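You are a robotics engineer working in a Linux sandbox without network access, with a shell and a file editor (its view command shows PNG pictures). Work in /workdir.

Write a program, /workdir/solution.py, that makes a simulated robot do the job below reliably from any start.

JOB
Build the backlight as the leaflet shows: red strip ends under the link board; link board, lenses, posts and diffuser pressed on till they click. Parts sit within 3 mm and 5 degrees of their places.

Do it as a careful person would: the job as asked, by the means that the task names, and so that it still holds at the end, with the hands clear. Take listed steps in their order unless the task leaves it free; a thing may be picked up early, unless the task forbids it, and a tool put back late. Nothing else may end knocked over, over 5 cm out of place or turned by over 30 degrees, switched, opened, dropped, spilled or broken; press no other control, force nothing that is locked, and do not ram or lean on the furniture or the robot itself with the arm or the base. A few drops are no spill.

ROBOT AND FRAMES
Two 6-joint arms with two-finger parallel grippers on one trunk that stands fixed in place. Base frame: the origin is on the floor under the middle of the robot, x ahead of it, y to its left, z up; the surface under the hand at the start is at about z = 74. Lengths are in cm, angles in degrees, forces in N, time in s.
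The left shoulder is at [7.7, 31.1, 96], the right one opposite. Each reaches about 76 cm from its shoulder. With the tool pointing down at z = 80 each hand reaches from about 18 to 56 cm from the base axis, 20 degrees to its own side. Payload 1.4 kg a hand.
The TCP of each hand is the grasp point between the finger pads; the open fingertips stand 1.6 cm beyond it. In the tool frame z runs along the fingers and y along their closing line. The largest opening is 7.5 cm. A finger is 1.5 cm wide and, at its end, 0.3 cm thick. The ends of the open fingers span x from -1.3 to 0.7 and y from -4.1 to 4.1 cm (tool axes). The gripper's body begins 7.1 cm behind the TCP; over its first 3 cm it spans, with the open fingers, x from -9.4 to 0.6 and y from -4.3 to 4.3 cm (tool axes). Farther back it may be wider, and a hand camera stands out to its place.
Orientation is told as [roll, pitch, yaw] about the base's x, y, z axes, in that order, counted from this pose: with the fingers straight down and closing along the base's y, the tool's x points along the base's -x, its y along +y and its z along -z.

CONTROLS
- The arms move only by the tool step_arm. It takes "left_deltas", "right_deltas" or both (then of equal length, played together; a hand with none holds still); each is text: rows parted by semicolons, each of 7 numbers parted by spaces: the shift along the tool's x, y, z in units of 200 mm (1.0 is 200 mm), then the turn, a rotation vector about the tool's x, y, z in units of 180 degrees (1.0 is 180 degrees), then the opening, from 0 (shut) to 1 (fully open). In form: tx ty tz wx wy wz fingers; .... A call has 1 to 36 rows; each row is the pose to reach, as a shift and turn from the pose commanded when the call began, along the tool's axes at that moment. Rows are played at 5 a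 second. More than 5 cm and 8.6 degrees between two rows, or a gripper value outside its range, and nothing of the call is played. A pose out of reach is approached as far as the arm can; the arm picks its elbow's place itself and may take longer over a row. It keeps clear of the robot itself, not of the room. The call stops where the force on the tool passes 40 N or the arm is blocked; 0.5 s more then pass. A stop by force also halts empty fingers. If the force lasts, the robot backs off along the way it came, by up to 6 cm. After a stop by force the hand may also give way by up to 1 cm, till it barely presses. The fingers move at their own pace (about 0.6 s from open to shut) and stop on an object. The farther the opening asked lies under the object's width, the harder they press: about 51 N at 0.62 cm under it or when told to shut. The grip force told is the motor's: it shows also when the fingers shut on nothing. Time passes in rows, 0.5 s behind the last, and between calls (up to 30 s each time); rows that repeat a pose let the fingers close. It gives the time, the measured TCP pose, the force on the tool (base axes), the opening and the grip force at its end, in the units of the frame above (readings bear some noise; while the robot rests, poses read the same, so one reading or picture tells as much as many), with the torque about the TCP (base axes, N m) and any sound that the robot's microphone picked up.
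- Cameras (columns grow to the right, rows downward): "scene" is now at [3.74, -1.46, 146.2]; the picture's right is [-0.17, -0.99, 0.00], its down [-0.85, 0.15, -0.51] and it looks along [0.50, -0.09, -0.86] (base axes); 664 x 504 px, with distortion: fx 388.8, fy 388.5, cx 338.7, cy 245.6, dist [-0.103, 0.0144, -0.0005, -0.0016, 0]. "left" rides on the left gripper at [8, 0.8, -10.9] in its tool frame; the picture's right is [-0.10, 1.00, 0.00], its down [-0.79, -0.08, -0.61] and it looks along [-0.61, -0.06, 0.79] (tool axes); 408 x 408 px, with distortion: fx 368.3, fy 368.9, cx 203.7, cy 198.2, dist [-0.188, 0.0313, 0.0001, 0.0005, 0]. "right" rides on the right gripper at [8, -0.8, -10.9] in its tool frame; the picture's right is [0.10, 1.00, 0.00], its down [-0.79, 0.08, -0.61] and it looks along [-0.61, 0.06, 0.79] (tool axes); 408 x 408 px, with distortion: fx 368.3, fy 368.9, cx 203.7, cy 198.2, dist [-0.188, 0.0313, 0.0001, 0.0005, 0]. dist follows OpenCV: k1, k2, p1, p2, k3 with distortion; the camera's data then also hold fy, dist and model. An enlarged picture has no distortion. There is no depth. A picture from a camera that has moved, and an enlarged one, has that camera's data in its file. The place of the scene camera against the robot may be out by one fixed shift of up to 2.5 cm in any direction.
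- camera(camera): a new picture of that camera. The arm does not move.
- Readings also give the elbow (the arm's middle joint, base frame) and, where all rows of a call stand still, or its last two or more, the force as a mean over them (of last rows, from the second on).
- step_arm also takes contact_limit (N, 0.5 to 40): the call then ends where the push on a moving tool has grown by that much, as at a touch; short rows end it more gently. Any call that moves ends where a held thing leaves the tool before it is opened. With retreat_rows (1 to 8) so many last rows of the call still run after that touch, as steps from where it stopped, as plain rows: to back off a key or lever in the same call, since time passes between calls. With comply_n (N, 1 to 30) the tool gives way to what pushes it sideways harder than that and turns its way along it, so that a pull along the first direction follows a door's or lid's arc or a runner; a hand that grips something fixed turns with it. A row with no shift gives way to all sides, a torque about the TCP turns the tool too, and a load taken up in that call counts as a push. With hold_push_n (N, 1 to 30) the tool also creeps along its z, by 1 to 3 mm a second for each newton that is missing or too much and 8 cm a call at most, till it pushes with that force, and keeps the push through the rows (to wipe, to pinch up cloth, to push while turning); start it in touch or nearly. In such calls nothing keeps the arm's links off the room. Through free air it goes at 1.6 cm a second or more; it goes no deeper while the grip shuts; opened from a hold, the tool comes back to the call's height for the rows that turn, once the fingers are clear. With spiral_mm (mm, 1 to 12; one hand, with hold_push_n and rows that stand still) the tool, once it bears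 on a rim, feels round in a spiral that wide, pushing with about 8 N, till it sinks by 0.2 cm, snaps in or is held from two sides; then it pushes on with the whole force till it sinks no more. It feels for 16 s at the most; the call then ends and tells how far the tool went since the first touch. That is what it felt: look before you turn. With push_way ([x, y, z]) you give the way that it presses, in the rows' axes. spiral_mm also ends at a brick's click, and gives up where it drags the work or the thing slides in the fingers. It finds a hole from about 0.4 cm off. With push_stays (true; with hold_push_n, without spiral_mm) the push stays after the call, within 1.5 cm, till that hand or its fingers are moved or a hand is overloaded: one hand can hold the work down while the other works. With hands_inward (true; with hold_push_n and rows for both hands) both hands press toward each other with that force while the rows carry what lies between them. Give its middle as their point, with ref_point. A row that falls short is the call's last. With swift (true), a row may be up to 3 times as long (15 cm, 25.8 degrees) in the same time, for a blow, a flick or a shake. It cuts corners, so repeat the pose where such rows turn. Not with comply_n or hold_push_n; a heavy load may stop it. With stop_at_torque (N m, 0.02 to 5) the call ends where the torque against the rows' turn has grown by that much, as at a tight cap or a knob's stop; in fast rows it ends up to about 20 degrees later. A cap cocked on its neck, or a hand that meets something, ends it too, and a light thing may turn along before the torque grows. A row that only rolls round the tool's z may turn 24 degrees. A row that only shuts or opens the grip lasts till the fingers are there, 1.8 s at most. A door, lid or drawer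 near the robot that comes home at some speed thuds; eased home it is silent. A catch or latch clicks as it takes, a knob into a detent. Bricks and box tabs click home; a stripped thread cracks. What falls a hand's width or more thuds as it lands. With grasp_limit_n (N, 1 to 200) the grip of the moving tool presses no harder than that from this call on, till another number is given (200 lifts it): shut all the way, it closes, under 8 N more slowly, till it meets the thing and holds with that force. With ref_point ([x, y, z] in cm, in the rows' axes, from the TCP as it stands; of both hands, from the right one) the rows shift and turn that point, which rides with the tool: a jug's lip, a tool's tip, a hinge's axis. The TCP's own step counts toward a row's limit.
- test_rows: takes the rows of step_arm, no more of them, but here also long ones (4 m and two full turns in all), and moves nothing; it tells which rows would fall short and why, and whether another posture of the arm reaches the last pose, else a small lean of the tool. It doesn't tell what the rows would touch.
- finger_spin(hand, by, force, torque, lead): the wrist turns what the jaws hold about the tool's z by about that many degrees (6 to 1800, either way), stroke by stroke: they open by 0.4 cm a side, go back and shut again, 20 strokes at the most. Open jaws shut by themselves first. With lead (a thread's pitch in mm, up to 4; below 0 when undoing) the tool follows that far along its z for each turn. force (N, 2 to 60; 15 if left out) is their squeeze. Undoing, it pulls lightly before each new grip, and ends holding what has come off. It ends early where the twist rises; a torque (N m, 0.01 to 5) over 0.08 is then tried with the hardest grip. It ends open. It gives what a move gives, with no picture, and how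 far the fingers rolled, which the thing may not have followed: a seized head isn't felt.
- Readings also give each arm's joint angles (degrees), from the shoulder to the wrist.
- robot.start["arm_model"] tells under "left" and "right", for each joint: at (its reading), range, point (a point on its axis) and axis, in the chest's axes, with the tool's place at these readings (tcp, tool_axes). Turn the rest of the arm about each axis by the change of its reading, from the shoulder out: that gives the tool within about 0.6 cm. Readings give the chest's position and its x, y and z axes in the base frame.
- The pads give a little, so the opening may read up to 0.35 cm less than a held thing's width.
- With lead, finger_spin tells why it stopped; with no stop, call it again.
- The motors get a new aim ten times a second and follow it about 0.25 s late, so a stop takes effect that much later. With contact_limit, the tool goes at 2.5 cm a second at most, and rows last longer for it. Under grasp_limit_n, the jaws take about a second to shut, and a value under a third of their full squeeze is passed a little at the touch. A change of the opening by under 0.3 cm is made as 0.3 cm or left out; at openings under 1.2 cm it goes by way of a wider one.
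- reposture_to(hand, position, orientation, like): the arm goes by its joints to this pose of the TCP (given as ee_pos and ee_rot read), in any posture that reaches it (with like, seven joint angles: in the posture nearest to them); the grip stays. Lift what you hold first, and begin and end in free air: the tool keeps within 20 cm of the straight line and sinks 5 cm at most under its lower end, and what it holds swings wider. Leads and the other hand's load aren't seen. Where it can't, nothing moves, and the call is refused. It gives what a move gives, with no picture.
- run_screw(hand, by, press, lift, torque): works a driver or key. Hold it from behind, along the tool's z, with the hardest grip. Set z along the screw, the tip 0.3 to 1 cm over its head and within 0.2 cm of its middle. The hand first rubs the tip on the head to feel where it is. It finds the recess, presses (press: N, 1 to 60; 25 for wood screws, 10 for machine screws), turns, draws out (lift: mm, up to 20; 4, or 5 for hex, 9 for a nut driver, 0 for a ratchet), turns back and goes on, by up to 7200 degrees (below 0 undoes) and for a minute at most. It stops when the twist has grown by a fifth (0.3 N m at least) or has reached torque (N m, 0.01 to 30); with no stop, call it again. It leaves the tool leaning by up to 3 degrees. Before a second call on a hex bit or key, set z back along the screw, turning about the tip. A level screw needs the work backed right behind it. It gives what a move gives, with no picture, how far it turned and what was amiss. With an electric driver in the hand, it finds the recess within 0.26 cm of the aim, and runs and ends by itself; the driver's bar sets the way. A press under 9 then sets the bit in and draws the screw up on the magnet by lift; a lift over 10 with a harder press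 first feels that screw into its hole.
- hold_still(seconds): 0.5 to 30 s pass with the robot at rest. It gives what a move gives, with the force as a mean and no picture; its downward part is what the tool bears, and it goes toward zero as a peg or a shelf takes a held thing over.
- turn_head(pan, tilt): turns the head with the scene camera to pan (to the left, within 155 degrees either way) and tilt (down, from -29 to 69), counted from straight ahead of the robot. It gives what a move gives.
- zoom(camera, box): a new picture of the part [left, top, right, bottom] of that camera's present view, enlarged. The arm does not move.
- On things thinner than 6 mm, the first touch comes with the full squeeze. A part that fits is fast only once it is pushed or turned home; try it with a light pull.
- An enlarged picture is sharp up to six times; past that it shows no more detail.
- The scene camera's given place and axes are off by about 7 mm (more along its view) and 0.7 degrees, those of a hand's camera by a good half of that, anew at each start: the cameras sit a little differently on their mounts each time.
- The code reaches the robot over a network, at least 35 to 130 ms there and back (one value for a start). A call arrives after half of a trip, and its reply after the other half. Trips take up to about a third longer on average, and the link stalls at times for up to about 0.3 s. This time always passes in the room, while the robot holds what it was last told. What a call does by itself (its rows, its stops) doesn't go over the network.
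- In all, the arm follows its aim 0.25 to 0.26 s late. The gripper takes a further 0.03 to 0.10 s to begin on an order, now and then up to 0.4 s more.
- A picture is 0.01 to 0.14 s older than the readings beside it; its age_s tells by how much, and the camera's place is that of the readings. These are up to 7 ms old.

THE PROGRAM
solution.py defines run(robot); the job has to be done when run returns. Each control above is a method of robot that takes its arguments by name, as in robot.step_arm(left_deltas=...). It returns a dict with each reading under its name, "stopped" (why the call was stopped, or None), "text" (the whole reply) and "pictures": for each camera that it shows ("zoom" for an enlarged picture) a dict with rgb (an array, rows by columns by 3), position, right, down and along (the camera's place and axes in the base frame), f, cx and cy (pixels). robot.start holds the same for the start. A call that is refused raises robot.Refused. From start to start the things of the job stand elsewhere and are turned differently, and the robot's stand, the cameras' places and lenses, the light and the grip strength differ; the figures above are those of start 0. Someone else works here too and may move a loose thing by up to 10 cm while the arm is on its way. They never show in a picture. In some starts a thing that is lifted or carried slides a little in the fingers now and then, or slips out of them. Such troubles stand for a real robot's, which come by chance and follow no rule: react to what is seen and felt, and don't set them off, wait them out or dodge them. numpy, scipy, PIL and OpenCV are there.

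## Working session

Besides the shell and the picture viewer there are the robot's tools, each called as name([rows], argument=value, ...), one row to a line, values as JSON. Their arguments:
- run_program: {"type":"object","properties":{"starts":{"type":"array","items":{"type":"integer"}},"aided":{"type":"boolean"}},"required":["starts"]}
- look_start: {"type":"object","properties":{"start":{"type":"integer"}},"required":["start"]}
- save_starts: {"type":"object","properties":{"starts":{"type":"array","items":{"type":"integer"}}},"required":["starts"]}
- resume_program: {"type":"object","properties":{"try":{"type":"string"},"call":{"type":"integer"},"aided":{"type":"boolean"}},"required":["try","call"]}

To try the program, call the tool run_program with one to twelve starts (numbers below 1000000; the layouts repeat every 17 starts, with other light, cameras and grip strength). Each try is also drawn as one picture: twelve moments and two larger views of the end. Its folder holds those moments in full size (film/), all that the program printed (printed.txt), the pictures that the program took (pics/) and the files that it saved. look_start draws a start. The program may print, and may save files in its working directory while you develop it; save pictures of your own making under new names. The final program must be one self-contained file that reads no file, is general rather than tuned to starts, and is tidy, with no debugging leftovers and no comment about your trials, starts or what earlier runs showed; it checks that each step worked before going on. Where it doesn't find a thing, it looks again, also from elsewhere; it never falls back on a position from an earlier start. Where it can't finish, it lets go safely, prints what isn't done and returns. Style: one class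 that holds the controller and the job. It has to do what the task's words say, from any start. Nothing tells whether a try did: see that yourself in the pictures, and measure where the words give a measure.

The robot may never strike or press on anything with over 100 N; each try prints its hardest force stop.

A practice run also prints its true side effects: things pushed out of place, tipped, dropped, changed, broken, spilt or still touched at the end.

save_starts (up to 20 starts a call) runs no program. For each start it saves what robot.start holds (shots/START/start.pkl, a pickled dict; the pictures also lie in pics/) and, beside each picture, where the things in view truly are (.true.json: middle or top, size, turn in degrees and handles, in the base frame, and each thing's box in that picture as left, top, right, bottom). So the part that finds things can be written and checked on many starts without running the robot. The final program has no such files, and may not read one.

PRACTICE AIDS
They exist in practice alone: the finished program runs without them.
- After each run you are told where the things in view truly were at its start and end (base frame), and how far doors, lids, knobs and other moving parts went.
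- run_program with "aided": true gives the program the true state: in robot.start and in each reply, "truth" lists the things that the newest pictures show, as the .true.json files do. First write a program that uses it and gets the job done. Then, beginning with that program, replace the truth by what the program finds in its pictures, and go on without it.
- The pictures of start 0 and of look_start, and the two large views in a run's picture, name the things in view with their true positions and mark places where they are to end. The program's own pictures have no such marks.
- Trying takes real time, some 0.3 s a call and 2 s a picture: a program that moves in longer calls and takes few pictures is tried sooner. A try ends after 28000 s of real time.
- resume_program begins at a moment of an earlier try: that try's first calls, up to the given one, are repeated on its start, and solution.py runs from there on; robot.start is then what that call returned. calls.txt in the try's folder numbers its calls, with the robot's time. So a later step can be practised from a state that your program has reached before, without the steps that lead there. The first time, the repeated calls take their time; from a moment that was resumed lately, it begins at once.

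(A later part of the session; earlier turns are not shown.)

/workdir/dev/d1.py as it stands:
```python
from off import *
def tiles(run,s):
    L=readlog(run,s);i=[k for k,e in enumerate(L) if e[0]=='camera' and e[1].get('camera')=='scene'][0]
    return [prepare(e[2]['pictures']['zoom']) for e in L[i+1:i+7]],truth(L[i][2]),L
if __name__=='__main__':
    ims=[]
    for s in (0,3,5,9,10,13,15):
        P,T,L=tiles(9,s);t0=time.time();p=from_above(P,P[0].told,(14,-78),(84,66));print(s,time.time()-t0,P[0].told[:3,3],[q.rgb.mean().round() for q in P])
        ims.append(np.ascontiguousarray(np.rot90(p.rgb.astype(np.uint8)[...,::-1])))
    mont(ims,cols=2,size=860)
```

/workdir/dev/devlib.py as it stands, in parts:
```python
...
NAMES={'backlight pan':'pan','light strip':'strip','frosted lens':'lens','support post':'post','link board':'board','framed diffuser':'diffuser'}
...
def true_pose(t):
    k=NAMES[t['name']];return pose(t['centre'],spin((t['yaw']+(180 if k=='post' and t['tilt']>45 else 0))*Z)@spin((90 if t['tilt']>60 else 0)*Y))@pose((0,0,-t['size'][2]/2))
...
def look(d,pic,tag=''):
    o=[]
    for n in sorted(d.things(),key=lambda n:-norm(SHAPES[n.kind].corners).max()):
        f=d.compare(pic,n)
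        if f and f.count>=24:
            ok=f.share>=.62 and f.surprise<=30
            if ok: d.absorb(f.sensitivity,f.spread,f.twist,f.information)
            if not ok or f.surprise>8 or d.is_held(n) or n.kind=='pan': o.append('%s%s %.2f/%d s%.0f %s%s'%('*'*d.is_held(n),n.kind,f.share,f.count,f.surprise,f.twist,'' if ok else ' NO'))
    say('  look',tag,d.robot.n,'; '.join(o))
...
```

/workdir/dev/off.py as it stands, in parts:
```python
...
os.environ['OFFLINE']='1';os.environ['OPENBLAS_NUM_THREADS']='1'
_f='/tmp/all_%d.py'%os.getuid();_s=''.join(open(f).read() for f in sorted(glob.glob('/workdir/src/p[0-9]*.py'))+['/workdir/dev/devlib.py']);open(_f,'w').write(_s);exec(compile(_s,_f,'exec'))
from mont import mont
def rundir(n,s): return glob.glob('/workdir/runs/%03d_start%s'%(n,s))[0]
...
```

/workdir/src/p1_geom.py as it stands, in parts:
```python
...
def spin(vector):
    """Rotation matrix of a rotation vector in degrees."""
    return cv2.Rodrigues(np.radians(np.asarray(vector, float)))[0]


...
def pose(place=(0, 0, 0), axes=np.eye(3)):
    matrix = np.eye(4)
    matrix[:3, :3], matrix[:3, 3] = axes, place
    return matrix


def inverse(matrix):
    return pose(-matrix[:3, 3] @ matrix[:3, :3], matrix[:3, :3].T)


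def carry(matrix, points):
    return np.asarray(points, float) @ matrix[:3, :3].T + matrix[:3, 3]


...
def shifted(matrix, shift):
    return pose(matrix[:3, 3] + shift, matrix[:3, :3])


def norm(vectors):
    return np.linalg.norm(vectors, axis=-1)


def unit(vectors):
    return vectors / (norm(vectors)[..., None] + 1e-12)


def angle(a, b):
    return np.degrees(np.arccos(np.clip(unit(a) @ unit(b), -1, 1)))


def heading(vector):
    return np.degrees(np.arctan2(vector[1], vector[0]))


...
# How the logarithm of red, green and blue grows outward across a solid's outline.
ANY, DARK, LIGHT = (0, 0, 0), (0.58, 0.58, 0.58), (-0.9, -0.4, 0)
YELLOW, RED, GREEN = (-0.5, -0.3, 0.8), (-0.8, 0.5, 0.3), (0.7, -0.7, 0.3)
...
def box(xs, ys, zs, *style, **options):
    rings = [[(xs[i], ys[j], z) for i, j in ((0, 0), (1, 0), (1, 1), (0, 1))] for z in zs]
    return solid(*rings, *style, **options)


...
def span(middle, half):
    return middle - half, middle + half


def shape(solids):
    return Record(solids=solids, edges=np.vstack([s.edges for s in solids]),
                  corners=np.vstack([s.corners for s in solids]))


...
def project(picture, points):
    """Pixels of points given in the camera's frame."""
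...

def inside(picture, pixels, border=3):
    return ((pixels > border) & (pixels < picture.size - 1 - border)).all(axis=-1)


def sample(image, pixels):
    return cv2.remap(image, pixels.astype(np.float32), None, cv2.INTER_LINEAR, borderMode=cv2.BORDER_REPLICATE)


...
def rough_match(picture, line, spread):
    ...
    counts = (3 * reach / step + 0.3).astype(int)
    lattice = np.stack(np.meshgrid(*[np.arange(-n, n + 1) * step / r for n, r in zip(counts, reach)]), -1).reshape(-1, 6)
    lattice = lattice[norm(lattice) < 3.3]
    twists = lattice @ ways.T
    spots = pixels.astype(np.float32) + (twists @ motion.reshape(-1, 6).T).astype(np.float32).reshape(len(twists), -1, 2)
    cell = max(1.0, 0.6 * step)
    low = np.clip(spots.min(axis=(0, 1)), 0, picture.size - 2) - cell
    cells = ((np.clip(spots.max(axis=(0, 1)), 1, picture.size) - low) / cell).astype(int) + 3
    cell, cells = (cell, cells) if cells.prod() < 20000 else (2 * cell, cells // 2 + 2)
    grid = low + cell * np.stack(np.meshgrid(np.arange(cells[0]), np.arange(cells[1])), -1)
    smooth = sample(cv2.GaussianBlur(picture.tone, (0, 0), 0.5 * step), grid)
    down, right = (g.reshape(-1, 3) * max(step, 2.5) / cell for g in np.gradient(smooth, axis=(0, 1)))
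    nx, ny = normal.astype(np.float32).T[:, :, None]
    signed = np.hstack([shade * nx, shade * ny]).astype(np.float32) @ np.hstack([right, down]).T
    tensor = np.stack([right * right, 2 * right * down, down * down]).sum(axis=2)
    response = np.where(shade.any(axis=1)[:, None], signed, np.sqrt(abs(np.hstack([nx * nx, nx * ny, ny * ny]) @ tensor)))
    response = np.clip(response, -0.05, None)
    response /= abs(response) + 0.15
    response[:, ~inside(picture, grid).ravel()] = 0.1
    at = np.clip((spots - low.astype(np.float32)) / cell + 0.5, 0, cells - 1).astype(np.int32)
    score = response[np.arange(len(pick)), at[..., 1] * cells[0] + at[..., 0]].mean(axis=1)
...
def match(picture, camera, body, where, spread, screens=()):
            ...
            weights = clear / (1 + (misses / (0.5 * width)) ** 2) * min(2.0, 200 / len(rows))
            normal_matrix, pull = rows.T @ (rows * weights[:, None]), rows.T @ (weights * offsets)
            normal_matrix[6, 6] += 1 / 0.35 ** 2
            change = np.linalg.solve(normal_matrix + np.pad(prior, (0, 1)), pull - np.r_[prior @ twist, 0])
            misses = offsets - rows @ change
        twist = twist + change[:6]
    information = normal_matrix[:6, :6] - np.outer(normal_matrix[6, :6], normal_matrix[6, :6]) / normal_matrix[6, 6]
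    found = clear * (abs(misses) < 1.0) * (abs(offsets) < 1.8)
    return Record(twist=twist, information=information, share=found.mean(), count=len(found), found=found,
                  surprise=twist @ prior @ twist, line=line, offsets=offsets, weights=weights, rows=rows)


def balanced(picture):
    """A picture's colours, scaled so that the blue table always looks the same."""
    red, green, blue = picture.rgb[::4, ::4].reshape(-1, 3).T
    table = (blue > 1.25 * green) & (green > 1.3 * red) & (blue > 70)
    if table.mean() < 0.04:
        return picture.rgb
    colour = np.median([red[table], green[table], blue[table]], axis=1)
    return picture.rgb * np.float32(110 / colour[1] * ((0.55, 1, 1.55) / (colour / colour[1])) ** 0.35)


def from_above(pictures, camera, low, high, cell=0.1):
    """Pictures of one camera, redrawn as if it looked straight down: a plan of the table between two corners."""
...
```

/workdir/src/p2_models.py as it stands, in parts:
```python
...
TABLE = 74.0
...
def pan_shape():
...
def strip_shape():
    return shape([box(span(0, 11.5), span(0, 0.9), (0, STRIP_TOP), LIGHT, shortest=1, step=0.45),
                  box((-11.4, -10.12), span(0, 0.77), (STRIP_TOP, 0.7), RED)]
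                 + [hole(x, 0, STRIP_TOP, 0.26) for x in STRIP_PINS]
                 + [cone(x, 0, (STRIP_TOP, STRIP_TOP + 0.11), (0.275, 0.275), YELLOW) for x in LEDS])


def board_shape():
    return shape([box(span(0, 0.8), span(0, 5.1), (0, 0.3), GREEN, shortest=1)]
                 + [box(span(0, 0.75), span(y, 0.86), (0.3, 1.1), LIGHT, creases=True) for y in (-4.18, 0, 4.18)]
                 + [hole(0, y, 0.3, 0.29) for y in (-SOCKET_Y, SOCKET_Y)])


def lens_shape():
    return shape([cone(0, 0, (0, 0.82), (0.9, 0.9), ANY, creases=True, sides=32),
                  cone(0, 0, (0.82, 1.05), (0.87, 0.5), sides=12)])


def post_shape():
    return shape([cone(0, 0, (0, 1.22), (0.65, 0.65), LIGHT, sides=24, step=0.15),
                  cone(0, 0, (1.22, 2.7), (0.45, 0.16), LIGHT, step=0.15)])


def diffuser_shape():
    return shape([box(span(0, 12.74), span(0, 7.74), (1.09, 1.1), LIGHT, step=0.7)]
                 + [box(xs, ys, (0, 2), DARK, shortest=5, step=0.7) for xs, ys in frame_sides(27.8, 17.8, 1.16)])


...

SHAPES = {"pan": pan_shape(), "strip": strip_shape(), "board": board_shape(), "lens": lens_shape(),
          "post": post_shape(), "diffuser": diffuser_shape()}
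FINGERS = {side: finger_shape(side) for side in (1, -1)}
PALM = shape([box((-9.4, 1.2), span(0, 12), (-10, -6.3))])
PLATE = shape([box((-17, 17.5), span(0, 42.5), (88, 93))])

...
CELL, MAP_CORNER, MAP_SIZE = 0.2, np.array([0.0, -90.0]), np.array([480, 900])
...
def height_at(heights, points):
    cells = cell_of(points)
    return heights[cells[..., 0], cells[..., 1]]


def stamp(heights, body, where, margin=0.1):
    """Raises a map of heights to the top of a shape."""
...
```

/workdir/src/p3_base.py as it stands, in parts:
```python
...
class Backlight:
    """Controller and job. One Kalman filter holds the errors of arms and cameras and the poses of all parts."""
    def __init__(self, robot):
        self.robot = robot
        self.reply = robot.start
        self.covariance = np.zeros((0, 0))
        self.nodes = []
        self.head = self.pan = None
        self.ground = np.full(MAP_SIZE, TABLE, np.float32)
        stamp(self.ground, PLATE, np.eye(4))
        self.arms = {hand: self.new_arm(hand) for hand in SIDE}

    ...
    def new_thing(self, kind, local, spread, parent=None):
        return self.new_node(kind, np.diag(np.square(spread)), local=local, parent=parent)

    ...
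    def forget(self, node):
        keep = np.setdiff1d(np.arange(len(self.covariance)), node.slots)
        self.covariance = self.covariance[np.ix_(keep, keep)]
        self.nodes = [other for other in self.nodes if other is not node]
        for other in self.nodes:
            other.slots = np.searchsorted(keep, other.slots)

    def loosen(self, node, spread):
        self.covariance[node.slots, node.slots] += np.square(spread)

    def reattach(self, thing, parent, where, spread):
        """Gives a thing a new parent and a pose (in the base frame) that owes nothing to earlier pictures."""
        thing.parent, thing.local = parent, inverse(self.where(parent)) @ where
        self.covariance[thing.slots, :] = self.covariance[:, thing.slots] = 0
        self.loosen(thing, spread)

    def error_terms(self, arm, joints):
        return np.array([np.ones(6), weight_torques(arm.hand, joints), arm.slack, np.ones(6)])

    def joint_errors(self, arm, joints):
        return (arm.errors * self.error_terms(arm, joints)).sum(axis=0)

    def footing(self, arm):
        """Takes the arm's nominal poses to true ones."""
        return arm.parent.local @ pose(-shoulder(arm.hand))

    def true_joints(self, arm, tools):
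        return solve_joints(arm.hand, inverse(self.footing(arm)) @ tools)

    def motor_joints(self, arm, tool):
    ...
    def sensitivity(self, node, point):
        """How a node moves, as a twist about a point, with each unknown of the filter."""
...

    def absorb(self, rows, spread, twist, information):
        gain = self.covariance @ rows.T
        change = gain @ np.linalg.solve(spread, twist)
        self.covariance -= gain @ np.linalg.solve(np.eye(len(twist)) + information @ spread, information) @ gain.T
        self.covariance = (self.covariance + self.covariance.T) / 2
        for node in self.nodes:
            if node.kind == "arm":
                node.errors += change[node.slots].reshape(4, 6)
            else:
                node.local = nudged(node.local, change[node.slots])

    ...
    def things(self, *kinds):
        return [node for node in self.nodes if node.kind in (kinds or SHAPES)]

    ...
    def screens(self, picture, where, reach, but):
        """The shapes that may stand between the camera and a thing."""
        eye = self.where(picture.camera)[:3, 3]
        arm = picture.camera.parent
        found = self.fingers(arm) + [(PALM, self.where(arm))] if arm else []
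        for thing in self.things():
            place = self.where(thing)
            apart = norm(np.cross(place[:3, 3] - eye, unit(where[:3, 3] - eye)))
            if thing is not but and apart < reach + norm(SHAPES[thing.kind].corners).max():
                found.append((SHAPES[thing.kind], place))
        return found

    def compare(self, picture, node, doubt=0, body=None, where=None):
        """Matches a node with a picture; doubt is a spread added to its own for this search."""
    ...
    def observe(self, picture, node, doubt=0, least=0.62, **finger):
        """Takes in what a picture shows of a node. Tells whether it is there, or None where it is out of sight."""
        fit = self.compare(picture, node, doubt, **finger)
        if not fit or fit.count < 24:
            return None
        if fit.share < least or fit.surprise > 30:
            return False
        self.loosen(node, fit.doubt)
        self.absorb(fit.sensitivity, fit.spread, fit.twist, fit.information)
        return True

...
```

```bash
cd /workdir
python3 - <<'E'
s=open('src/p1_geom.py').read()
s=s.replace("((0.55, 1, 1.55) / (colour / colour[1])) ** 0.35","((0.64, 1, 1.39) / (colour / colour[1])) ** 0.6")
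s=s.replace("(blue > 1.25 * green) & (green > 1.3 * red) & (blue > 70)","(blue > 1.22 * green) & (green > 1.3 * red) & (blue > 70)")
s=s.replace("""    return Record(twist=twist, information=information, share=found.mean(), count=len(found), found=found,
                  surprise=twist @ prior @ twist, line=line, offsets=offsets, weights=weights, rows=rows)""",
"""    return Record(twist=twist, information=information, pull=(information + prior) @ twist, share=found.mean(),
                  count=len(found), surprise=twist @ prior @ twist, found=found, line=line)""")
s=s.replace("""def inside(picture""","""def sight_line(picture, pixel):
    \"\"\"The direction, in the camera's frame, in which a pixel looks.\"\"\"
    ray = np.r_[(pixel - picture.centre) / picture.focal, 1]
    for _ in range(5):
        ray[:2] += (pixel - project(picture, ray)) / picture.focal
    return ray


def inside(picture""")
s=s.replace("""def sample(image""","""def paint(mask, picture, body, where, swell=0):
    \"\"\"Marks the pixels that a shape covers; where is its pose in the camera's frame.\"\"\"
    for piece in body.solids:
        corners = carry(where, piece.corners)
        hull = cv2.convexHull(np.rint(project(picture, corners)).astype(np.int32))
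        if corners[:, 2].max() > 0:
            cv2.fillConvexPoly(mask, hull, 1)
            cv2.polylines(mask, [hull], True, 1, 2 * int(swell) + 1)
    return mask


def disc(diameter):
    return cv2.getStructuringElement(cv2.MORPH_ELLIPSE, (int(diameter) | 1,) * 2)


def sample(image""")
s=s.replace("""    cell, cells = (cell, cells) if cells.prod() < 20000 else (2 * cell, cells // 2 + 2)
    grid = low + cell * np.stack(np.meshgrid(np.arange(cells[0]), np.arange(cells[1])), -1)
    smooth = sample(cv2.GaussianBlur(picture.tone, (0, 0), 0.5 * step), grid)
""","""    cell, cells = (cell, cells) if cells.prod() < 20000 else (2 * cell, cells // 2 + 2)
    grid = low + cell * np.stack(np.meshgrid(np.arange(cells[0]), np.arange(cells[1])), -1)
    (left, top), (right, bottom) = np.maximum(low - 2 * step, 0).astype(int), (grid[-1, -1] + 2 * step).astype(int)
    smooth = sample(cv2.GaussianBlur(picture.tone[top:bottom, left:right], (0, 0), 0.5 * step), grid - (left, top))
""")
s+='''

def colours(rgb):
    """Masks of the colours that tell the things apart, in a balanced picture."""
    red, green, blue = np.moveaxis(cv2.GaussianBlur(rgb, (0, 0), 0.8) + 1, -1, 0)
    warm, cool = red / green, blue / green
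    plain = (abs(warm - 0.95) < 0.2) & (abs(cool - 1.04) < 0.13)
    return {"blue": (cool > 1.24) & (warm < 0.8), "plain": plain, "light": (red > 100) & (cool < 1.17),
            "white": plain & (green > 180), "dark": (green > 8) & (green < 90) & (cool < 1.2) & (abs(warm - 1) < 0.25),
            "red": warm > 2, "green": (warm < 0.75) & (cool < 0.9), "wood": (warm > 1.04) & (warm < 1.5) & (cool < 0.8)}


def pattern_peaks(masks, cell, pattern, step, count):
    """The best places of a pattern of coloured rectangles in a plan: score, pixel and yaw."""
    reach = max(np.hypot(max(map(abs, xs)), max(map(abs, ys))) for _, boxes in pattern for xs, ys in boxes) + 1.5
    coarse = max(1, round(reach / 40 / cell))
    half = int(reach / cell / coarse)
    xs, ys = np.meshgrid(*[np.arange(-half, half + 1) * cell * coarse] * 2)
    layers = [cv2.blur(masks[colour].astype(np.float32), (coarse, coarse), anchor=(0, 0))[::coarse, ::coarse]
              for colour, _ in pattern]
    best, yaws = np.full(layers[0].shape, -1, np.float32), np.zeros(layers[0].shape)
    for yaw in np.arange(0, 360 if pattern[-1][0] == "red" else 180, step):
        along, across, _ = np.moveaxis(np.dstack([xs, -ys, 0 * xs]) @ spin(yaw * Z), -1, 0)
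        score = 0
        for layer, (_, boxes) in zip(layers, pattern):
            out = np.min([np.maximum(np.maximum(a - along, along - b), np.maximum(c - across, across - d))
                          for (a, b), (c, d) in boxes], axis=0)
            core, ring = np.clip(0.5 - out / cell / coarse, 0, 1), (out > 0.5) & (out < 1.5)
            score = score + cv2.filter2D(layer, -1, np.float32(core / core.sum() - 0.8 * ring / ring.sum()) / len(pattern),
                                         borderType=cv2.BORDER_CONSTANT)
        yaws[score > best] = yaw
        best = np.maximum(best, score)
    for _ in range(count):
        _, score, _, spot = cv2.minMaxLoc(best)
        yield score, (np.array(spot) + 0.5) * coarse - 0.5, yaws[spot[::-1]]
        cv2.circle(best, spot, int(2.5 / cell / coarse), -1, -1)
'''
open('src/p1_geom.py','w').write(s)

s=open('src/p2_models.py').read()
s=s.replace("""    return shape([box(span(0, 12.74), span(0, 7.74), (1.09, 1.1), LIGHT, step=0.7)]
""","""    return shape([box(span(0, 12.74), span(0, 7.74), (1.09, 1.1), LIGHT, step=0.7), box(span(0, 13), span(0, 8), (0.9, 1.09))]
""")
s=s.replace("""SHAPES = {"pan": pan_shape(), "strip": strip_shape(), "board": board_shape(), "lens": lens_shape(),
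          "post": post_shape(), "diffuser": diffuser_shape()}
""","""RACK = [(span(-9.6, 0.6), span(0, 5)), (span(9.6, 0.6), span(0, 5)), (span(0, 9), span(0, 0.4))]
SHAPES = {"pan": pan_shape(), "strip": strip_shape(), "board": board_shape(), "lens": lens_shape(),
          "post": post_shape(), "diffuser": diffuser_shape(),
          "mat": shape([box(span(0, 12.5), span(0, 7.5), (0, 0.6), BLACK, shortest=5, step=0.7)]),
          "rack": shape([box(*bar, (0, top), YELLOW, shortest=1.3, step=0.45) for bar, top in zip(RACK, (1.2, 1.2, 0.4))])}
COUNT = {"pan": 1, "diffuser": 1, "mat": 1, "rack": 1, "strip": 2, "board": 1, "lens": 8, "post": 3}
# The larger things as seen from above: at what height, and which colours fill which rectangles.
PATTERNS = {"pan": (2, [("light", [(span(0, 13.2), span(0, 8.2))])]),
            "diffuser": (1.3, [("white", [(span(0, 12.6), span(0, 7.6))])]),
            "mat": (0.6, [("dark", [(span(0, 12.5), span(0, 7.5))])]),
            "rack": (0.9, [("wood", RACK)]),
            "strip": (0.2, [("white", [((-10, 11.5), span(0, 0.8))]), ("red", [(span(-10.75, 0.6), span(0, 0.7))])]),
            "board": (0.3, [("green", [(span(y, 1.1), span(0, 0.7)) for y in (-2.1, 2.1)])])}
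""")
s=s.replace("""PLATE = shape([box((-17, 17.5), span(0, 42.5), (88, 93))])""","""PLATE = shape([box((-17, 16.2), span(0, 42), (88, 91))])""")
open('src/p2_models.py','w').write(s)
s=open('src/p1_geom.py').read()
s=s.replace("ANY, DARK, LIGHT = (0, 0, 0), (0.58, 0.58, 0.58), (-0.9, -0.4, 0)","ANY, DARK, BLACK, LIGHT = (0, 0, 0), (0.58, 0.58, 0.58), (-0.1, 0.4, 0.9), (-0.9, -0.4, 0)")
open('src/p1_geom.py','w').write(s)

s=open('src/p3_base.py').read()
s=s.replace("        stamp(self.ground, PLATE, np.eye(4))\n","")
a=s.index("    def reattach(");b=s.index("    def error_terms")
s=s[:a]+'''    def reattach(self, thing, parent, where, spread):
        """Gives a thing a new parent and a pose (in the base frame) that owes nothing to earlier pictures."""
        thing.parent, thing.local = parent, inverse(self.where(parent)) @ where
        self.covariance[thing.slots, :] = self.covariance[:, thing.slots] = 0
        self.loosen(thing, spread)

    def tie(self, thing, witness):
        """A thing on the table whose place was told by a camera or a hand shares that one's error."""
        point = thing.local[:3, 3]
        sight = point - self.where(witness)[:3, 3] if witness.kind == "camera" else Z
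        rows = self.sensitivity(witness, point)
        rows[:3] -= np.outer(sight / sight[2], rows[2])
        rows[3:5] = 0
        shared = rows @ self.covariance
        self.covariance[thing.slots, :] += shared
        self.covariance[:, thing.slots] += shared.T
        self.covariance[np.ix_(thing.slots, thing.slots)] += shared @ rows.T

'''+s[b:]
a=s.index("    def absorb(");b=s.index("        for node in self.nodes:\n            if node.kind == \"arm\":\n                node.errors")
s=s[:a]+'''    def absorb(self, fit):
        self.loosen(fit.node, fit.doubt)
        gain = self.covariance @ fit.sensitivity.T @ np.linalg.inv(np.eye(6) + fit.information @ fit.spread)
        change = gain @ fit.pull
        self.covariance -= gain @ fit.information @ fit.sensitivity @ self.covariance
        self.covariance = (self.covariance + self.covariance.T) / 2
'''+s[b:]
s=s.replace("""        self.loosen(node, fit.doubt)
        self.absorb(fit.sensitivity, fit.spread, fit.twist, fit.information)
""","""        self.absorb(fit)
""")
s=s.replace("[(PALM, self.where(arm))] if arm else []","[(PALM, self.where(arm))] if arm else [(PLATE, np.eye(4))]")
open('src/p3_base.py','w').write(s)
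s=open('dev/devlib.py').read()
s=s.replace("d.absorb(f.sensitivity,f.spread,f.twist,f.information)","d.absorb(f)")
open('dev/devlib.py','w').write(s)
E
cat > src/p4_find.py <<'E'

    # ------------------------------------------------------------ finding things

    def lens_of(self, picture):
        return self.where(picture.camera) @ picture.turned

    def spot(self, picture, pixel, height):
        """The point at a height that a pixel shows."""
        camera = self.lens_of(picture)
        ray = camera[:3, :3] @ sight_line(picture, np.array(pixel, float))
        return camera[:3, 3] + ray * (height - camera[2, 3]) / min(ray[2], -0.05)

    def covered(self, picture, things, swell=0):
        mask, view = np.zeros(picture.size[::-1], np.uint8), inverse(self.lens_of(picture))
        for thing in things:
            paint(mask, picture, SHAPES[thing.kind], view @ self.where(thing), swell)
        return mask > 0

    def missing(self, kind):
        return COUNT[kind] - len(self.things(kind))

    def lying(self, kind, middle, axes, heights):
        """A guess at a part that rests, turned like this, with its middle over a point: kind, pose and spread."""
        corners = SHAPES[kind].corners
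        centre = (corners.min(axis=0) + corners.max(axis=0)) / 2
        where = pose(middle - axes @ centre, axes)
        points = carry(where, np.vstack([np.linspace(centre, corner, 9) for corner in corners[::2]]))
        under = height_at(heights, points)
        level = np.ptp(height_at(heights, points + 0.35 * unit(points - middle))) < 0.1
        where[2, 3] += np.mean([under.min(), under.max()]) - points[:, 2].min()
        reach = np.maximum(abs((corners - centre) @ axes.T).max(axis=0), 0.9)
        tilt = np.degrees(min(np.ptp(under) + 0.3, 1.0) / reach[1::-1] / 2) if not level else (0.5, 0.5)
        return kind, where, np.array([0.3, 0.3, 0.03 if level else 0.4, *np.minimum(tilt, 12), np.degrees(0.4 / reach.max())])

    def try_guesses(self, picture, guesses, enough=0.88):
        """Matches guesses with a picture. Gives the share of outline found and the guess, for the best."""
        best = 0, None
        for kind, where, spread in guesses:
            thing = self.new_thing(kind, where, spread)
            self.tie(thing, picture.camera)
            fit = self.compare(picture, thing)
            self.forget(thing)
            merit = fit.share - 0.004 * fit.surprise if fit and fit.count >= 24 else 0
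            if merit > best[0]:
                best = merit, (kind, where, spread)
            if merit > enough:
                break
        return best

    def adopt(self, picture, guess):
        thing = self.new_thing(*guess)
        self.tie(thing, picture.camera)
        self.observe(picture, thing, least=0)
        return thing

    def large_guesses(self, plan, kind, pixel, yaw):
        height = PATTERNS[kind][0]
        if kind in ("strip", "board"):
            heights = self.heights(*self.things("strip", "board", "lens", "post"))
            middle = self.spot(plan, pixel, TABLE + height)
            middle = self.spot(plan, pixel, height_at(heights, middle) + height)
            turn, length = (yaw, X) if kind == "strip" else (yaw - 90, Y)
            for roll in (0, 45, -45) if kind == "strip" else (0, 90, -90, 180):
                _, where, spread = self.lying(kind, middle, spin(turn * Z) @ spin(roll * length), heights)
                where = shifted(where, self.spot(plan, pixel, where[2, 3] + height) * (1, 1, 0) - middle * (1, 1, 0))
                yield kind, where, spread
        else:
            middle = self.spot(plan, pixel, TABLE + height) - height * Z
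            for turn in (0, 180) if kind == "pan" else (0,):
                yield kind, pose(middle, spin((yaw + turn) * Z)), np.array([0.6, 0.6, 0.02, 0.08, 0.08, 2])

    def find_large(self, plan, picture, kinds):
        masks = colours(plan.rgb)
        for kind in kinds:
            if self.missing(kind):
                free = ~self.covered(plan, self.things(kind, "diffuser"), 2)
                peaks = pattern_peaks({name: mask & free for name, mask in masks.items()}, plan.cell, PATTERNS[kind][1], 4, 5)
                for score, pixel, yaw in peaks:
                    if score > 0.2 and self.missing(kind):
                        merit, guess = self.try_guesses(picture, self.large_guesses(plan, kind, pixel, yaw), 0.88 + (kind == "pan"))
                        self.log(kind, score, merit, guess and guess[1][:3, 3])
                        if merit > 0.62:
                            self.adopt(picture, guess)

    def small_guesses(self, picture, pixel, way, stretch):
        """Ways in which a lens or a post may lie at a pale blot, the likeliest first."""
        heights = self.heights(*self.things("lens", "post"))
        middle = self.spot(picture, pixel, TABLE + 0.8)
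        middle = self.spot(picture, pixel, height_at(heights, middle) + 0.8)
        yaw = heading(self.spot(picture, pixel + way, middle[2]) - middle)
        lenses = [("lens", 0, 0)] + [("lens", turn, 30) for turn in range(0, 360, 60)] + [("lens", yaw + 90, 90), ("lens", yaw - 90, 90)]
        posts = [("post", yaw, 90), ("post", yaw + 180, 90), ("post", 0, 0)]
        for kind, turn, tilt in lenses[:1] + posts + lenses[1:] if stretch < 1.35 else posts + lenses:
            if self.missing(kind):
                _, where, spread = self.lying(kind, middle, spin(turn * Z) @ spin(tilt * Y), heights)
                if tilt % 90 == 0 or spread[2] > 0.1:
                    yield kind, where, np.maximum(spread, (0, 0, 0, 2, 2, 0) if tilt else 0)

    def find_small(self, picture, scale, allowed):
        """Looks for lenses and posts among the pale blots of a picture; scale is in pixels to the cm."""
        rgb = balanced(picture)
        red = cv2.GaussianBlur(rgb[..., 0], (0, 0), 0.8)
        ground = cv2.morphologyEx(red, cv2.MORPH_OPEN, np.ones((int(2.6 * scale) | 1,) * 2, np.uint8))
        pale = (red - ground > 30) & (red > 115) & colours(rgb)["plain"] & allowed
        pale &= ~self.covered(picture, self.things("strip", "board", "lens", "post"), 0.15 * scale)
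        pale = cv2.morphologyEx(pale.astype(np.uint8), cv2.MORPH_OPEN, disc(0.4 * scale))
        for _ in range(30):
            _, density, _, peak = cv2.minMaxLoc(cv2.GaussianBlur(pale.astype(np.float32), (0, 0), 0.5 * scale))
            if density < 0.35 or not self.missing("lens") + self.missing("post"):
                break
            near = cv2.circle(np.zeros_like(pale), peak, int(2 * scale), 1, -1) & pale
            labels = cv2.connectedComponents(near)[1]
            blot = np.argwhere(labels == labels[peak[::-1]] if labels[peak[::-1]] else near)[:, ::-1]
            sizes, ways = np.linalg.eigh(np.cov(blot.T))
            guesses = self.small_guesses(picture, blot.mean(axis=0), ways[:, 1], np.sqrt(sizes[1] / max(sizes[0], 1e-3)))
            merit, guess = self.try_guesses(picture, guesses)
            self.log("blot", density, len(blot) / scale ** 2, np.sqrt(sizes[1] / sizes[0]), merit, guess and (guess[0], guess[1][:3, 3]))
            if merit > 0.66:
                pale[self.covered(picture, [self.adopt(picture, guess)], 0.15 * scale)] = 0
            cv2.circle(pale, peak, int(0.9 * scale), 0, -1)

    def chart(self, plan):
        """Maps what is no part of the job: bare table, and tall things beyond the parts."""
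        known = colours(plan.rgb)["blue"] | self.covered(plan, self.things(), 5)
        other = cv2.morphologyEx((plan.seen & ~known).astype(np.uint8), cv2.MORPH_OPEN, disc(3 / plan.cell))
        levels = np.where(plan.seen & (other == 0), TABLE, TABLE - 0.1).astype(np.float32)
        levels[(other > 0) & ((plan.spots[..., 0] > 52) | (plan.spots[..., 1] > 46))] = TABLE + 20
        cells = np.dstack([*(MAP_CORNER[:, None, None] + CELL * np.indices(MAP_SIZE)), np.full(MAP_SIZE, TABLE)])
        pixels = project(plan, carry(inverse(self.lens_of(plan)), cells))
        self.ground = cv2.remap(levels, pixels.astype(np.float32), None, cv2.INTER_NEAREST, borderValue=TABLE - 0.1)
        return levels < TABLE + 1

    def take_stock(self, plan):
        """Brings the list of things in line with a plan of the table."""
        for thing in self.things():
            if thing.parent is None and self.observe(plan, thing) is False:
                self.forget(thing)
        self.find_large(plan, plan, PATTERNS)
        self.find_small(plan, 1 / plan.cell, self.chart(plan) & (plan.spots[..., 0] > 18))

    def log(self, *words):
        pass
E
cd dev; cat > d3.py <<'E'
from d1 import *
import v0
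class R: pass
def load(s):
    if s in (0,3,5,9,10,13,15): P,T,L=tiles(9,s);return P,T,L[0][2]
    L=pickle.load(open(rundir(8,s)+'/log.pkl','rb'));return L
def check(d,T):
    T=[t for t in T if t['name'] in NAMES];pan=[t for t in T if 'pan' in t['name']][0]
    M=true_pose(pan)@inverse(d.where(d.things('pan')[0])) if d.things('pan') else np.eye(4);used=set();o=[]
    for n in d.things(*NAMES.values()):
        W=M@d.where(n);c=SHAPES[n.kind].corners;mid=carry(W,(c.min(0)+c.max(0))/2)
        k=int(np.argmin([norm(mid-t['centre'])+9*(NAMES[t['name']]!=n.kind) for t in T]));t=T[k];e=mid-t['centre'];tilt=angle(W[:3,2],Z);used.add(k)
        ax=angle(W[:3,2],true_pose(t)[:3,2]) if t['tilt'] in(0,90) and n.kind!='board' else abs(tilt-t['tilt'])
        if norm(e)>.35 or ax>4: o.append('%s %s err %s tilt %.0f/%d ax %.0f'%(n.kind,t['centre'],e,tilt,t['tilt'],ax))
    o+=['MISSING %s %s'%(t['name'],t['centre']) for k,t in enumerate(T) if k not in used]
    print('   ',{k:d.missing(k) for k in COUNT if d.missing(k)},'\n     '.join(o))
if __name__=='__main__':
  for s in map(int,sys.argv[2:]):
    P,T,st=load(s);r=R();r.start=st;d=Backlight(r)
    if sys.argv[1]=='v': d.log=lambda *a:print('     ',*[round(float(x),2) if isinstance(x,(float,np.floating)) else x for x in a])
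    t0=time.time();d.head=d.new_thing('camera',P[0].told,[1.2]*3+[.5]*3)
    p=from_above(P,P[0].told,(14,-78),(84,66));p.camera=d.head;d.take_stock(p);print(s,'%.1fs'%(time.time()-t0));check(d,T)
E
python3 d3.py v 0; python3 d3.py q 3 5 9 10 13 15; cat v0.py | head -30; cat e4.py | head -20
```

```text
      pan 0.92 0.32 [ 45.764 -47.987  74.   ]
      pan 0.88 0.96 [ 44.986 -14.537  74.   ]
      diffuser 0.97 0.94 [ 44.655 -48.398  74.   ]
      mat 0.97 0.94 [54.229 12.414 74.   ]
      rack 0.57 0.79 [36.719 12.332 74.   ]
      strip 0.92 0.95 [34.457 13.193 74.601]
      strip 0.91 0.95 [39.906 13.162 74.601]
      board 0.94 0.85 [72.801 15.867 74.   ]
      blot 0.99 8.97 1.61 0.42 ('lens', array([ 38.664, -21.624,  74.9  ]))
      blot 0.99 8.91 1.62 0.41 ('lens', array([ 33.838, -20.259,  74.9  ]))
      blot 0.98 8.54 1.64 0.44 ('lens', array([ 41.199, -22.296,  74.9  ]))
      blot 0.98 8.36 1.53 0.35 ('lens', array([ 36.6  , -19.939,  74.9  ]))
      blot 0.98 8.47 1.71 0.42 ('lens', array([ 46.287, -23.705,  74.9  ]))
      blot 0.97 8.13 1.74 0.43 ('lens', array([ 48.837, -24.401,  74.9  ]))
      blot 0.97 6.84 1.15 0.45 ('lens', array([ 32.078, -19.774,  74.9  ]))
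      blot 0.97 7.75 1.63 0.29 ('lens', array([ 43.504, -22.896,  74.9  ]))
      blot 0.97 7.28 1.72 0.33 ('lens', array([ 51.113, -24.981,  74.9  ]))
      blot 0.96 6.7 1.58 0.3 ('post', array([ 24.779, -54.12 ,  74.55 ]))
      blot 0.93 4.68 1.32 0.46 ('lens', array([ 52.655, -24.85 ,  74.99 ]))
      blot 0.87 3.36 1.21 0.97 ('lens', array([59.223, 24.705, 74.75 ]))
      blot 0.86 3.06 1.05 0.98 ('lens', array([46.787, 31.681, 74.   ]))
      blot 0.85 4.46 1.02 0.3 ('post', array([ 46.09 , -21.913,  75.188]))
      blot 0.85 3.72 1.76 0.85 ('post', array([53.117, 27.13 , 74.65 ]))
      blot 0.85 3.0 1.06 0.94 ('lens', array([63.555, -7.026, 74.   ]))
      blot 0.85 4.51 1.19 0.47 ('lens', array([ 23.938, -65.902,  74.8  ]))
      blot 0.85 2.95 1.04 0.92 ('lens', array([39.686, 32.513, 74.   ]))
      blot 0.85 2.96 1.06 0.96 ('lens', array([52.332, 15.799, 74.607]))
      blot 0.84 2.91 1.04 0.94 ('lens', array([67.004,  4.765, 74.   ]))
      blot 0.84 4.32 1.97 0.4 ('post', array([ 24.748, -54.627,  73.9  ]))
      blot 0.83 2.82 1.04 0.88 ('lens', array([45.73 , 15.159, 74.   ]))
      blot 0.82 3.47 2.02 0.89 ('post', array([40.007, 28.097, 74.65 ]))
      blot 0.82 2.71 1.05 0.85 ('lens', array([34.92 , -1.901, 74.   ]))
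      blot 0.82 6.13 1.75 0.44 ('post', array([34.825, -9.925, 74.535]))
      blot 0.82 3.27 1.9 0.91 ('post', array([44.913, 11.574, 74.65 ]))
0 8.2s
    {} 
3 8.4s
    {'post': 2} strip [27.7, 16.0, 75.6] err [ 0.012  0.121 -0.394] tilt 2/0 ax 2
     lens [49.6, 5.9, 75.1] err [-4.381 -9.731  0.704] tilt 87/0 ax 87
     lens [41.6, -15.7, 75.6] err [ 4.146 -6.063  0.523] tilt 55/0 ax 55
     lens [49.6, 5.9, 75.1] err [ -6.447 -10.079   0.374] tilt 103/0 ax 103
     MISSING frosted lens [43.8, 19.0, 75.1]
     MISSING frosted lens [33.6, 32.4, 74.5]
     MISSING frosted lens [54.6, 18.9, 74.5]
     MISSING support post [41.5, 11.4, 75.2]
     MISSING support post [60.3, 23.4, 74.6]
5 8.1s
    {'post': 1} strip [25.0, 19.1, 75.6] err [-0.019  0.135 -0.41 ] tilt 1/0 ax 1
     strip [19.6, 19.0, 75.6] err [ 0.07   0.539 -0.983] tilt 1/0 ax 1
     lens [49.8, 1.3, 74.5] err [-8.751  3.846  1.836] tilt 96/0 ax 96
     MISSING support post [36.1, 6.5, 74.6]
9 7.9s
    {'post': 1} lens [32.3, -9.8, 74.5] err [ 9.28  -2.652  2.698] tilt 8/0 ax 8
     post [44.4, -2.2, 74.8] err [-0.21   0.027  0.3  ] tilt 81/82 ax 1
     MISSING frosted lens [27.0, 13.6, 74.5]
     MISSING support post [59.3, -16.2, 74.6]
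10 9.0s
    {'lens': 8, 'post': 3} strip [35.0, 21.3, 75.6] err [ 0.411  0.113 -0.55 ] tilt 2/0 ax 2
     strip [40.6, 21.4, 75.6] err [ 0.388  0.112 -0.487] tilt 2/0 ax 2
     MISSING frosted lens [46.1, 23.9, 75.1]
     MISSING frosted lens [63.0, 0.6, 74.5]
     MISSING frosted lens [58.2, 32.5, 75.1]
     MISSING frosted lens [76.3, 15.0, 74.5]
     MISSING frosted lens [48.1, 9.2, 75.1]
     MISSING frosted lens [41.7, 3.0, 74.5]
     MISSING frosted lens [47.3, 39.8, 74.5]
     MISSING frosted lens [29.4, 36.8, 74.5]
     MISSING support post [28.3, 18.9, 74.6]
     MISSING support post [48.4, -4.8, 74.6]
     MISSING support post [72.6, 27.0, 74.6]
13 7.5s
    {} strip [36.6, 5.0, 75.6] err [ 0.338  0.026 -0.201] tilt 1/0 ax 1
     strip [31.2, 4.9, 75.6] err [ 0.319  0.066 -0.17 ] tilt 1/0 ax 1
     post [67.9, 0.5, 74.6] err [ 0.253 -0.354  0.01 ] tilt 92/90 ax 3
     lens [56.8, 22.3, 75.1] err [ 0.324 -0.24   0.028] tilt 0/0 ax 0
     lens [53.1, -4.9, 74.5] err [-3.203 -4.386  2.467] tilt 63/0 ax 63
     lens [62.5, 19.1, 74.5] err [ 0.305 -0.311  0.031] tilt 0/0 ax 0
     lens [67.6, 20.7, 74.5] err [ 0.296 -0.323  0.032] tilt 0/0 ax 0
     post [41.7, 23.5, 74.6] err [ 0.388 -0.101  0.042] tilt 90/90 ax 1
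     MISSING frosted lens [31.1, -12.3, 74.5]
15 9.7s
    {'lens': 4, 'post': 2} diffuser [64.7, -57.6, 75.0] err [0.373 0.176 0.023] tilt 0/0 ax 0
     strip [36.0, 12.6, 75.6] err [-0.196  0.005 -0.297] tilt 1/0 ax 1
     strip [30.7, 12.0, 75.6] err [-0.259 -0.034 -0.336] tilt 1/0 ax 1
     board [60.7, 26.1, 74.9] err [-0.503  0.133  0.088] tilt 5/4 ax 1
     lens [60.5, -16.4, 74.5] err [-9.811 -2.065  0.657] tilt 37/0 ax 37
     lens [55.8, 23.2, 75.1] err [-0.37   0.098 -0.066] tilt 1/0 ax 1
     MISSING frosted lens [42.2, 17.5, 74.5]
     MISSING frosted lens [51.6, -5.8, 74.5]
     MISSING frosted lens [46.0, -8.2, 74.5]
     MISSING frosted lens [31.7, -6.7, 74.5]
     MISSING support post [44.6, 30.0, 74.6]
     MISSING support post [36.4, -9.1, 74.6]
import numpy as np,cv2,pickle,glob
from scipy.spatial.transform import Rotation as Ro
from scipy.optimize import least_squares
np.set_printoptions(precision=3,suppress=True,linewidth=170)
DOWN=np.diag([-1.,1,-1])
def load(n,s='*'): return pickle.load(open(glob.glob('/workdir/runs/%03d_start%s/log.pkl'%(n,s))[0],'rb'))
def pics(log):
    last=None;out=[]
    for name,k,r in log:
        if 'left_ee_pos' in r: last=r
        for c,p in r['pictures'].items(): out.append((k.get('camera'),p,last))
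    return out
def camRt(p):
    R=np.array([p['right'],p['down'],p['along']]).T
    u,_,v=np.linalg.svd(R);return u@v,np.array(p['position'],float)
def proj(p,X,R=None,t=None):
    if R is None: R,t=camRt(p)
    Y=(np.asarray(X,float)-t)@R
    x,y=Y[...,0]/Y[...,2],Y[...,1]/Y[...,2]
    if 'dist' in p:
        k1,k2,p1,p2,k3=p['dist'];r2=x*x+y*y;g=1+k1*r2+k2*r2*r2
        x,y=x*g+2*p1*x*y+p2*(r2+2*x*x),y*g+p1*(r2+2*y*y)+2*p2*x*y
    return np.stack([p['f']*x+p['cx'],p.get('fy',p['f'])*y+p['cy']],-1)
def ray(p,uv,R=None):
    if R is None: R,t=camRt(p)
    K=np.array([[p['f'],0,p['cx']],[0,p.get('fy',p['f']),p['cy']],[0,0,1]])
    n=cv2.undistortPointsIter(np.asarray(uv,float).reshape(-1,1,2),K,np.array(p.get('dist',np.zeros(5)),float),None,None,(3,30,1e-9)).reshape(-1,2)
    return np.c_[n,np.ones(len(n))]@R.T
def plane(p,uv,z,R=None,t=None):
    if R is None: R,t=camRt(p)
def run(robot):
    d=Dev(robot)
    park={'left':([24,44,100],ori(30)),'right':([22,-48,100],ori(-40))}
    for h in park: d.go(h,*park[h])
    d.call('turn_head',pan=0,tilt=58)
    r=d.call('camera',camera='scene');P=r['pictures']['scene']
    T=[t for t in r['truth']['things']] if isinstance(r['truth'],dict) else r['truth']
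    for b in [[90,110,311,278],[270,110,491,278],[70,240,291,408],[250,240,471,408],[400,130,664,330]]:
        d.call('zoom',camera='scene',box=b)
    pan=[t for t in T if t['name']=='backlight pan'][0];c=np.array(pan['centre']);c[2]=75
    v=c-P['position'];u=P['f']*(v@P['right'])/(v@P['along'])+P['cx'];w=P['f']*(v@P['down'])/(v@P['along'])+P['cy'];d.call('zoom',camera='scene',box=[int(u-105),int(w-80),int(u+105),int(w+80)])
    for h,L in [('right',[(0,0,-80,26),(0,0,0,28),(-15,15,0,26),(20,-15,0,28),(0,0,45,22),(0,0,90,26),(25,0,0,28)]),('left',[(25,0,0,32),(35,15,0,32),(30,0,50,30),(30,0,-50,30),(20,-15,0,38),(45,0,0,40)])]:
        for a in L:
            p,R,ok=aim(h,c,*a)
            if ok:
                d.go(h,p,R,hold=1);d.call('camera',camera=h)
        if h=='right':
            for op in [.5,.25,1]:
                d.open[h]=op;d.goq(h,d.c(h),hold=2);d.call('camera',camera=h)
            d.go(h,*park[h])
```

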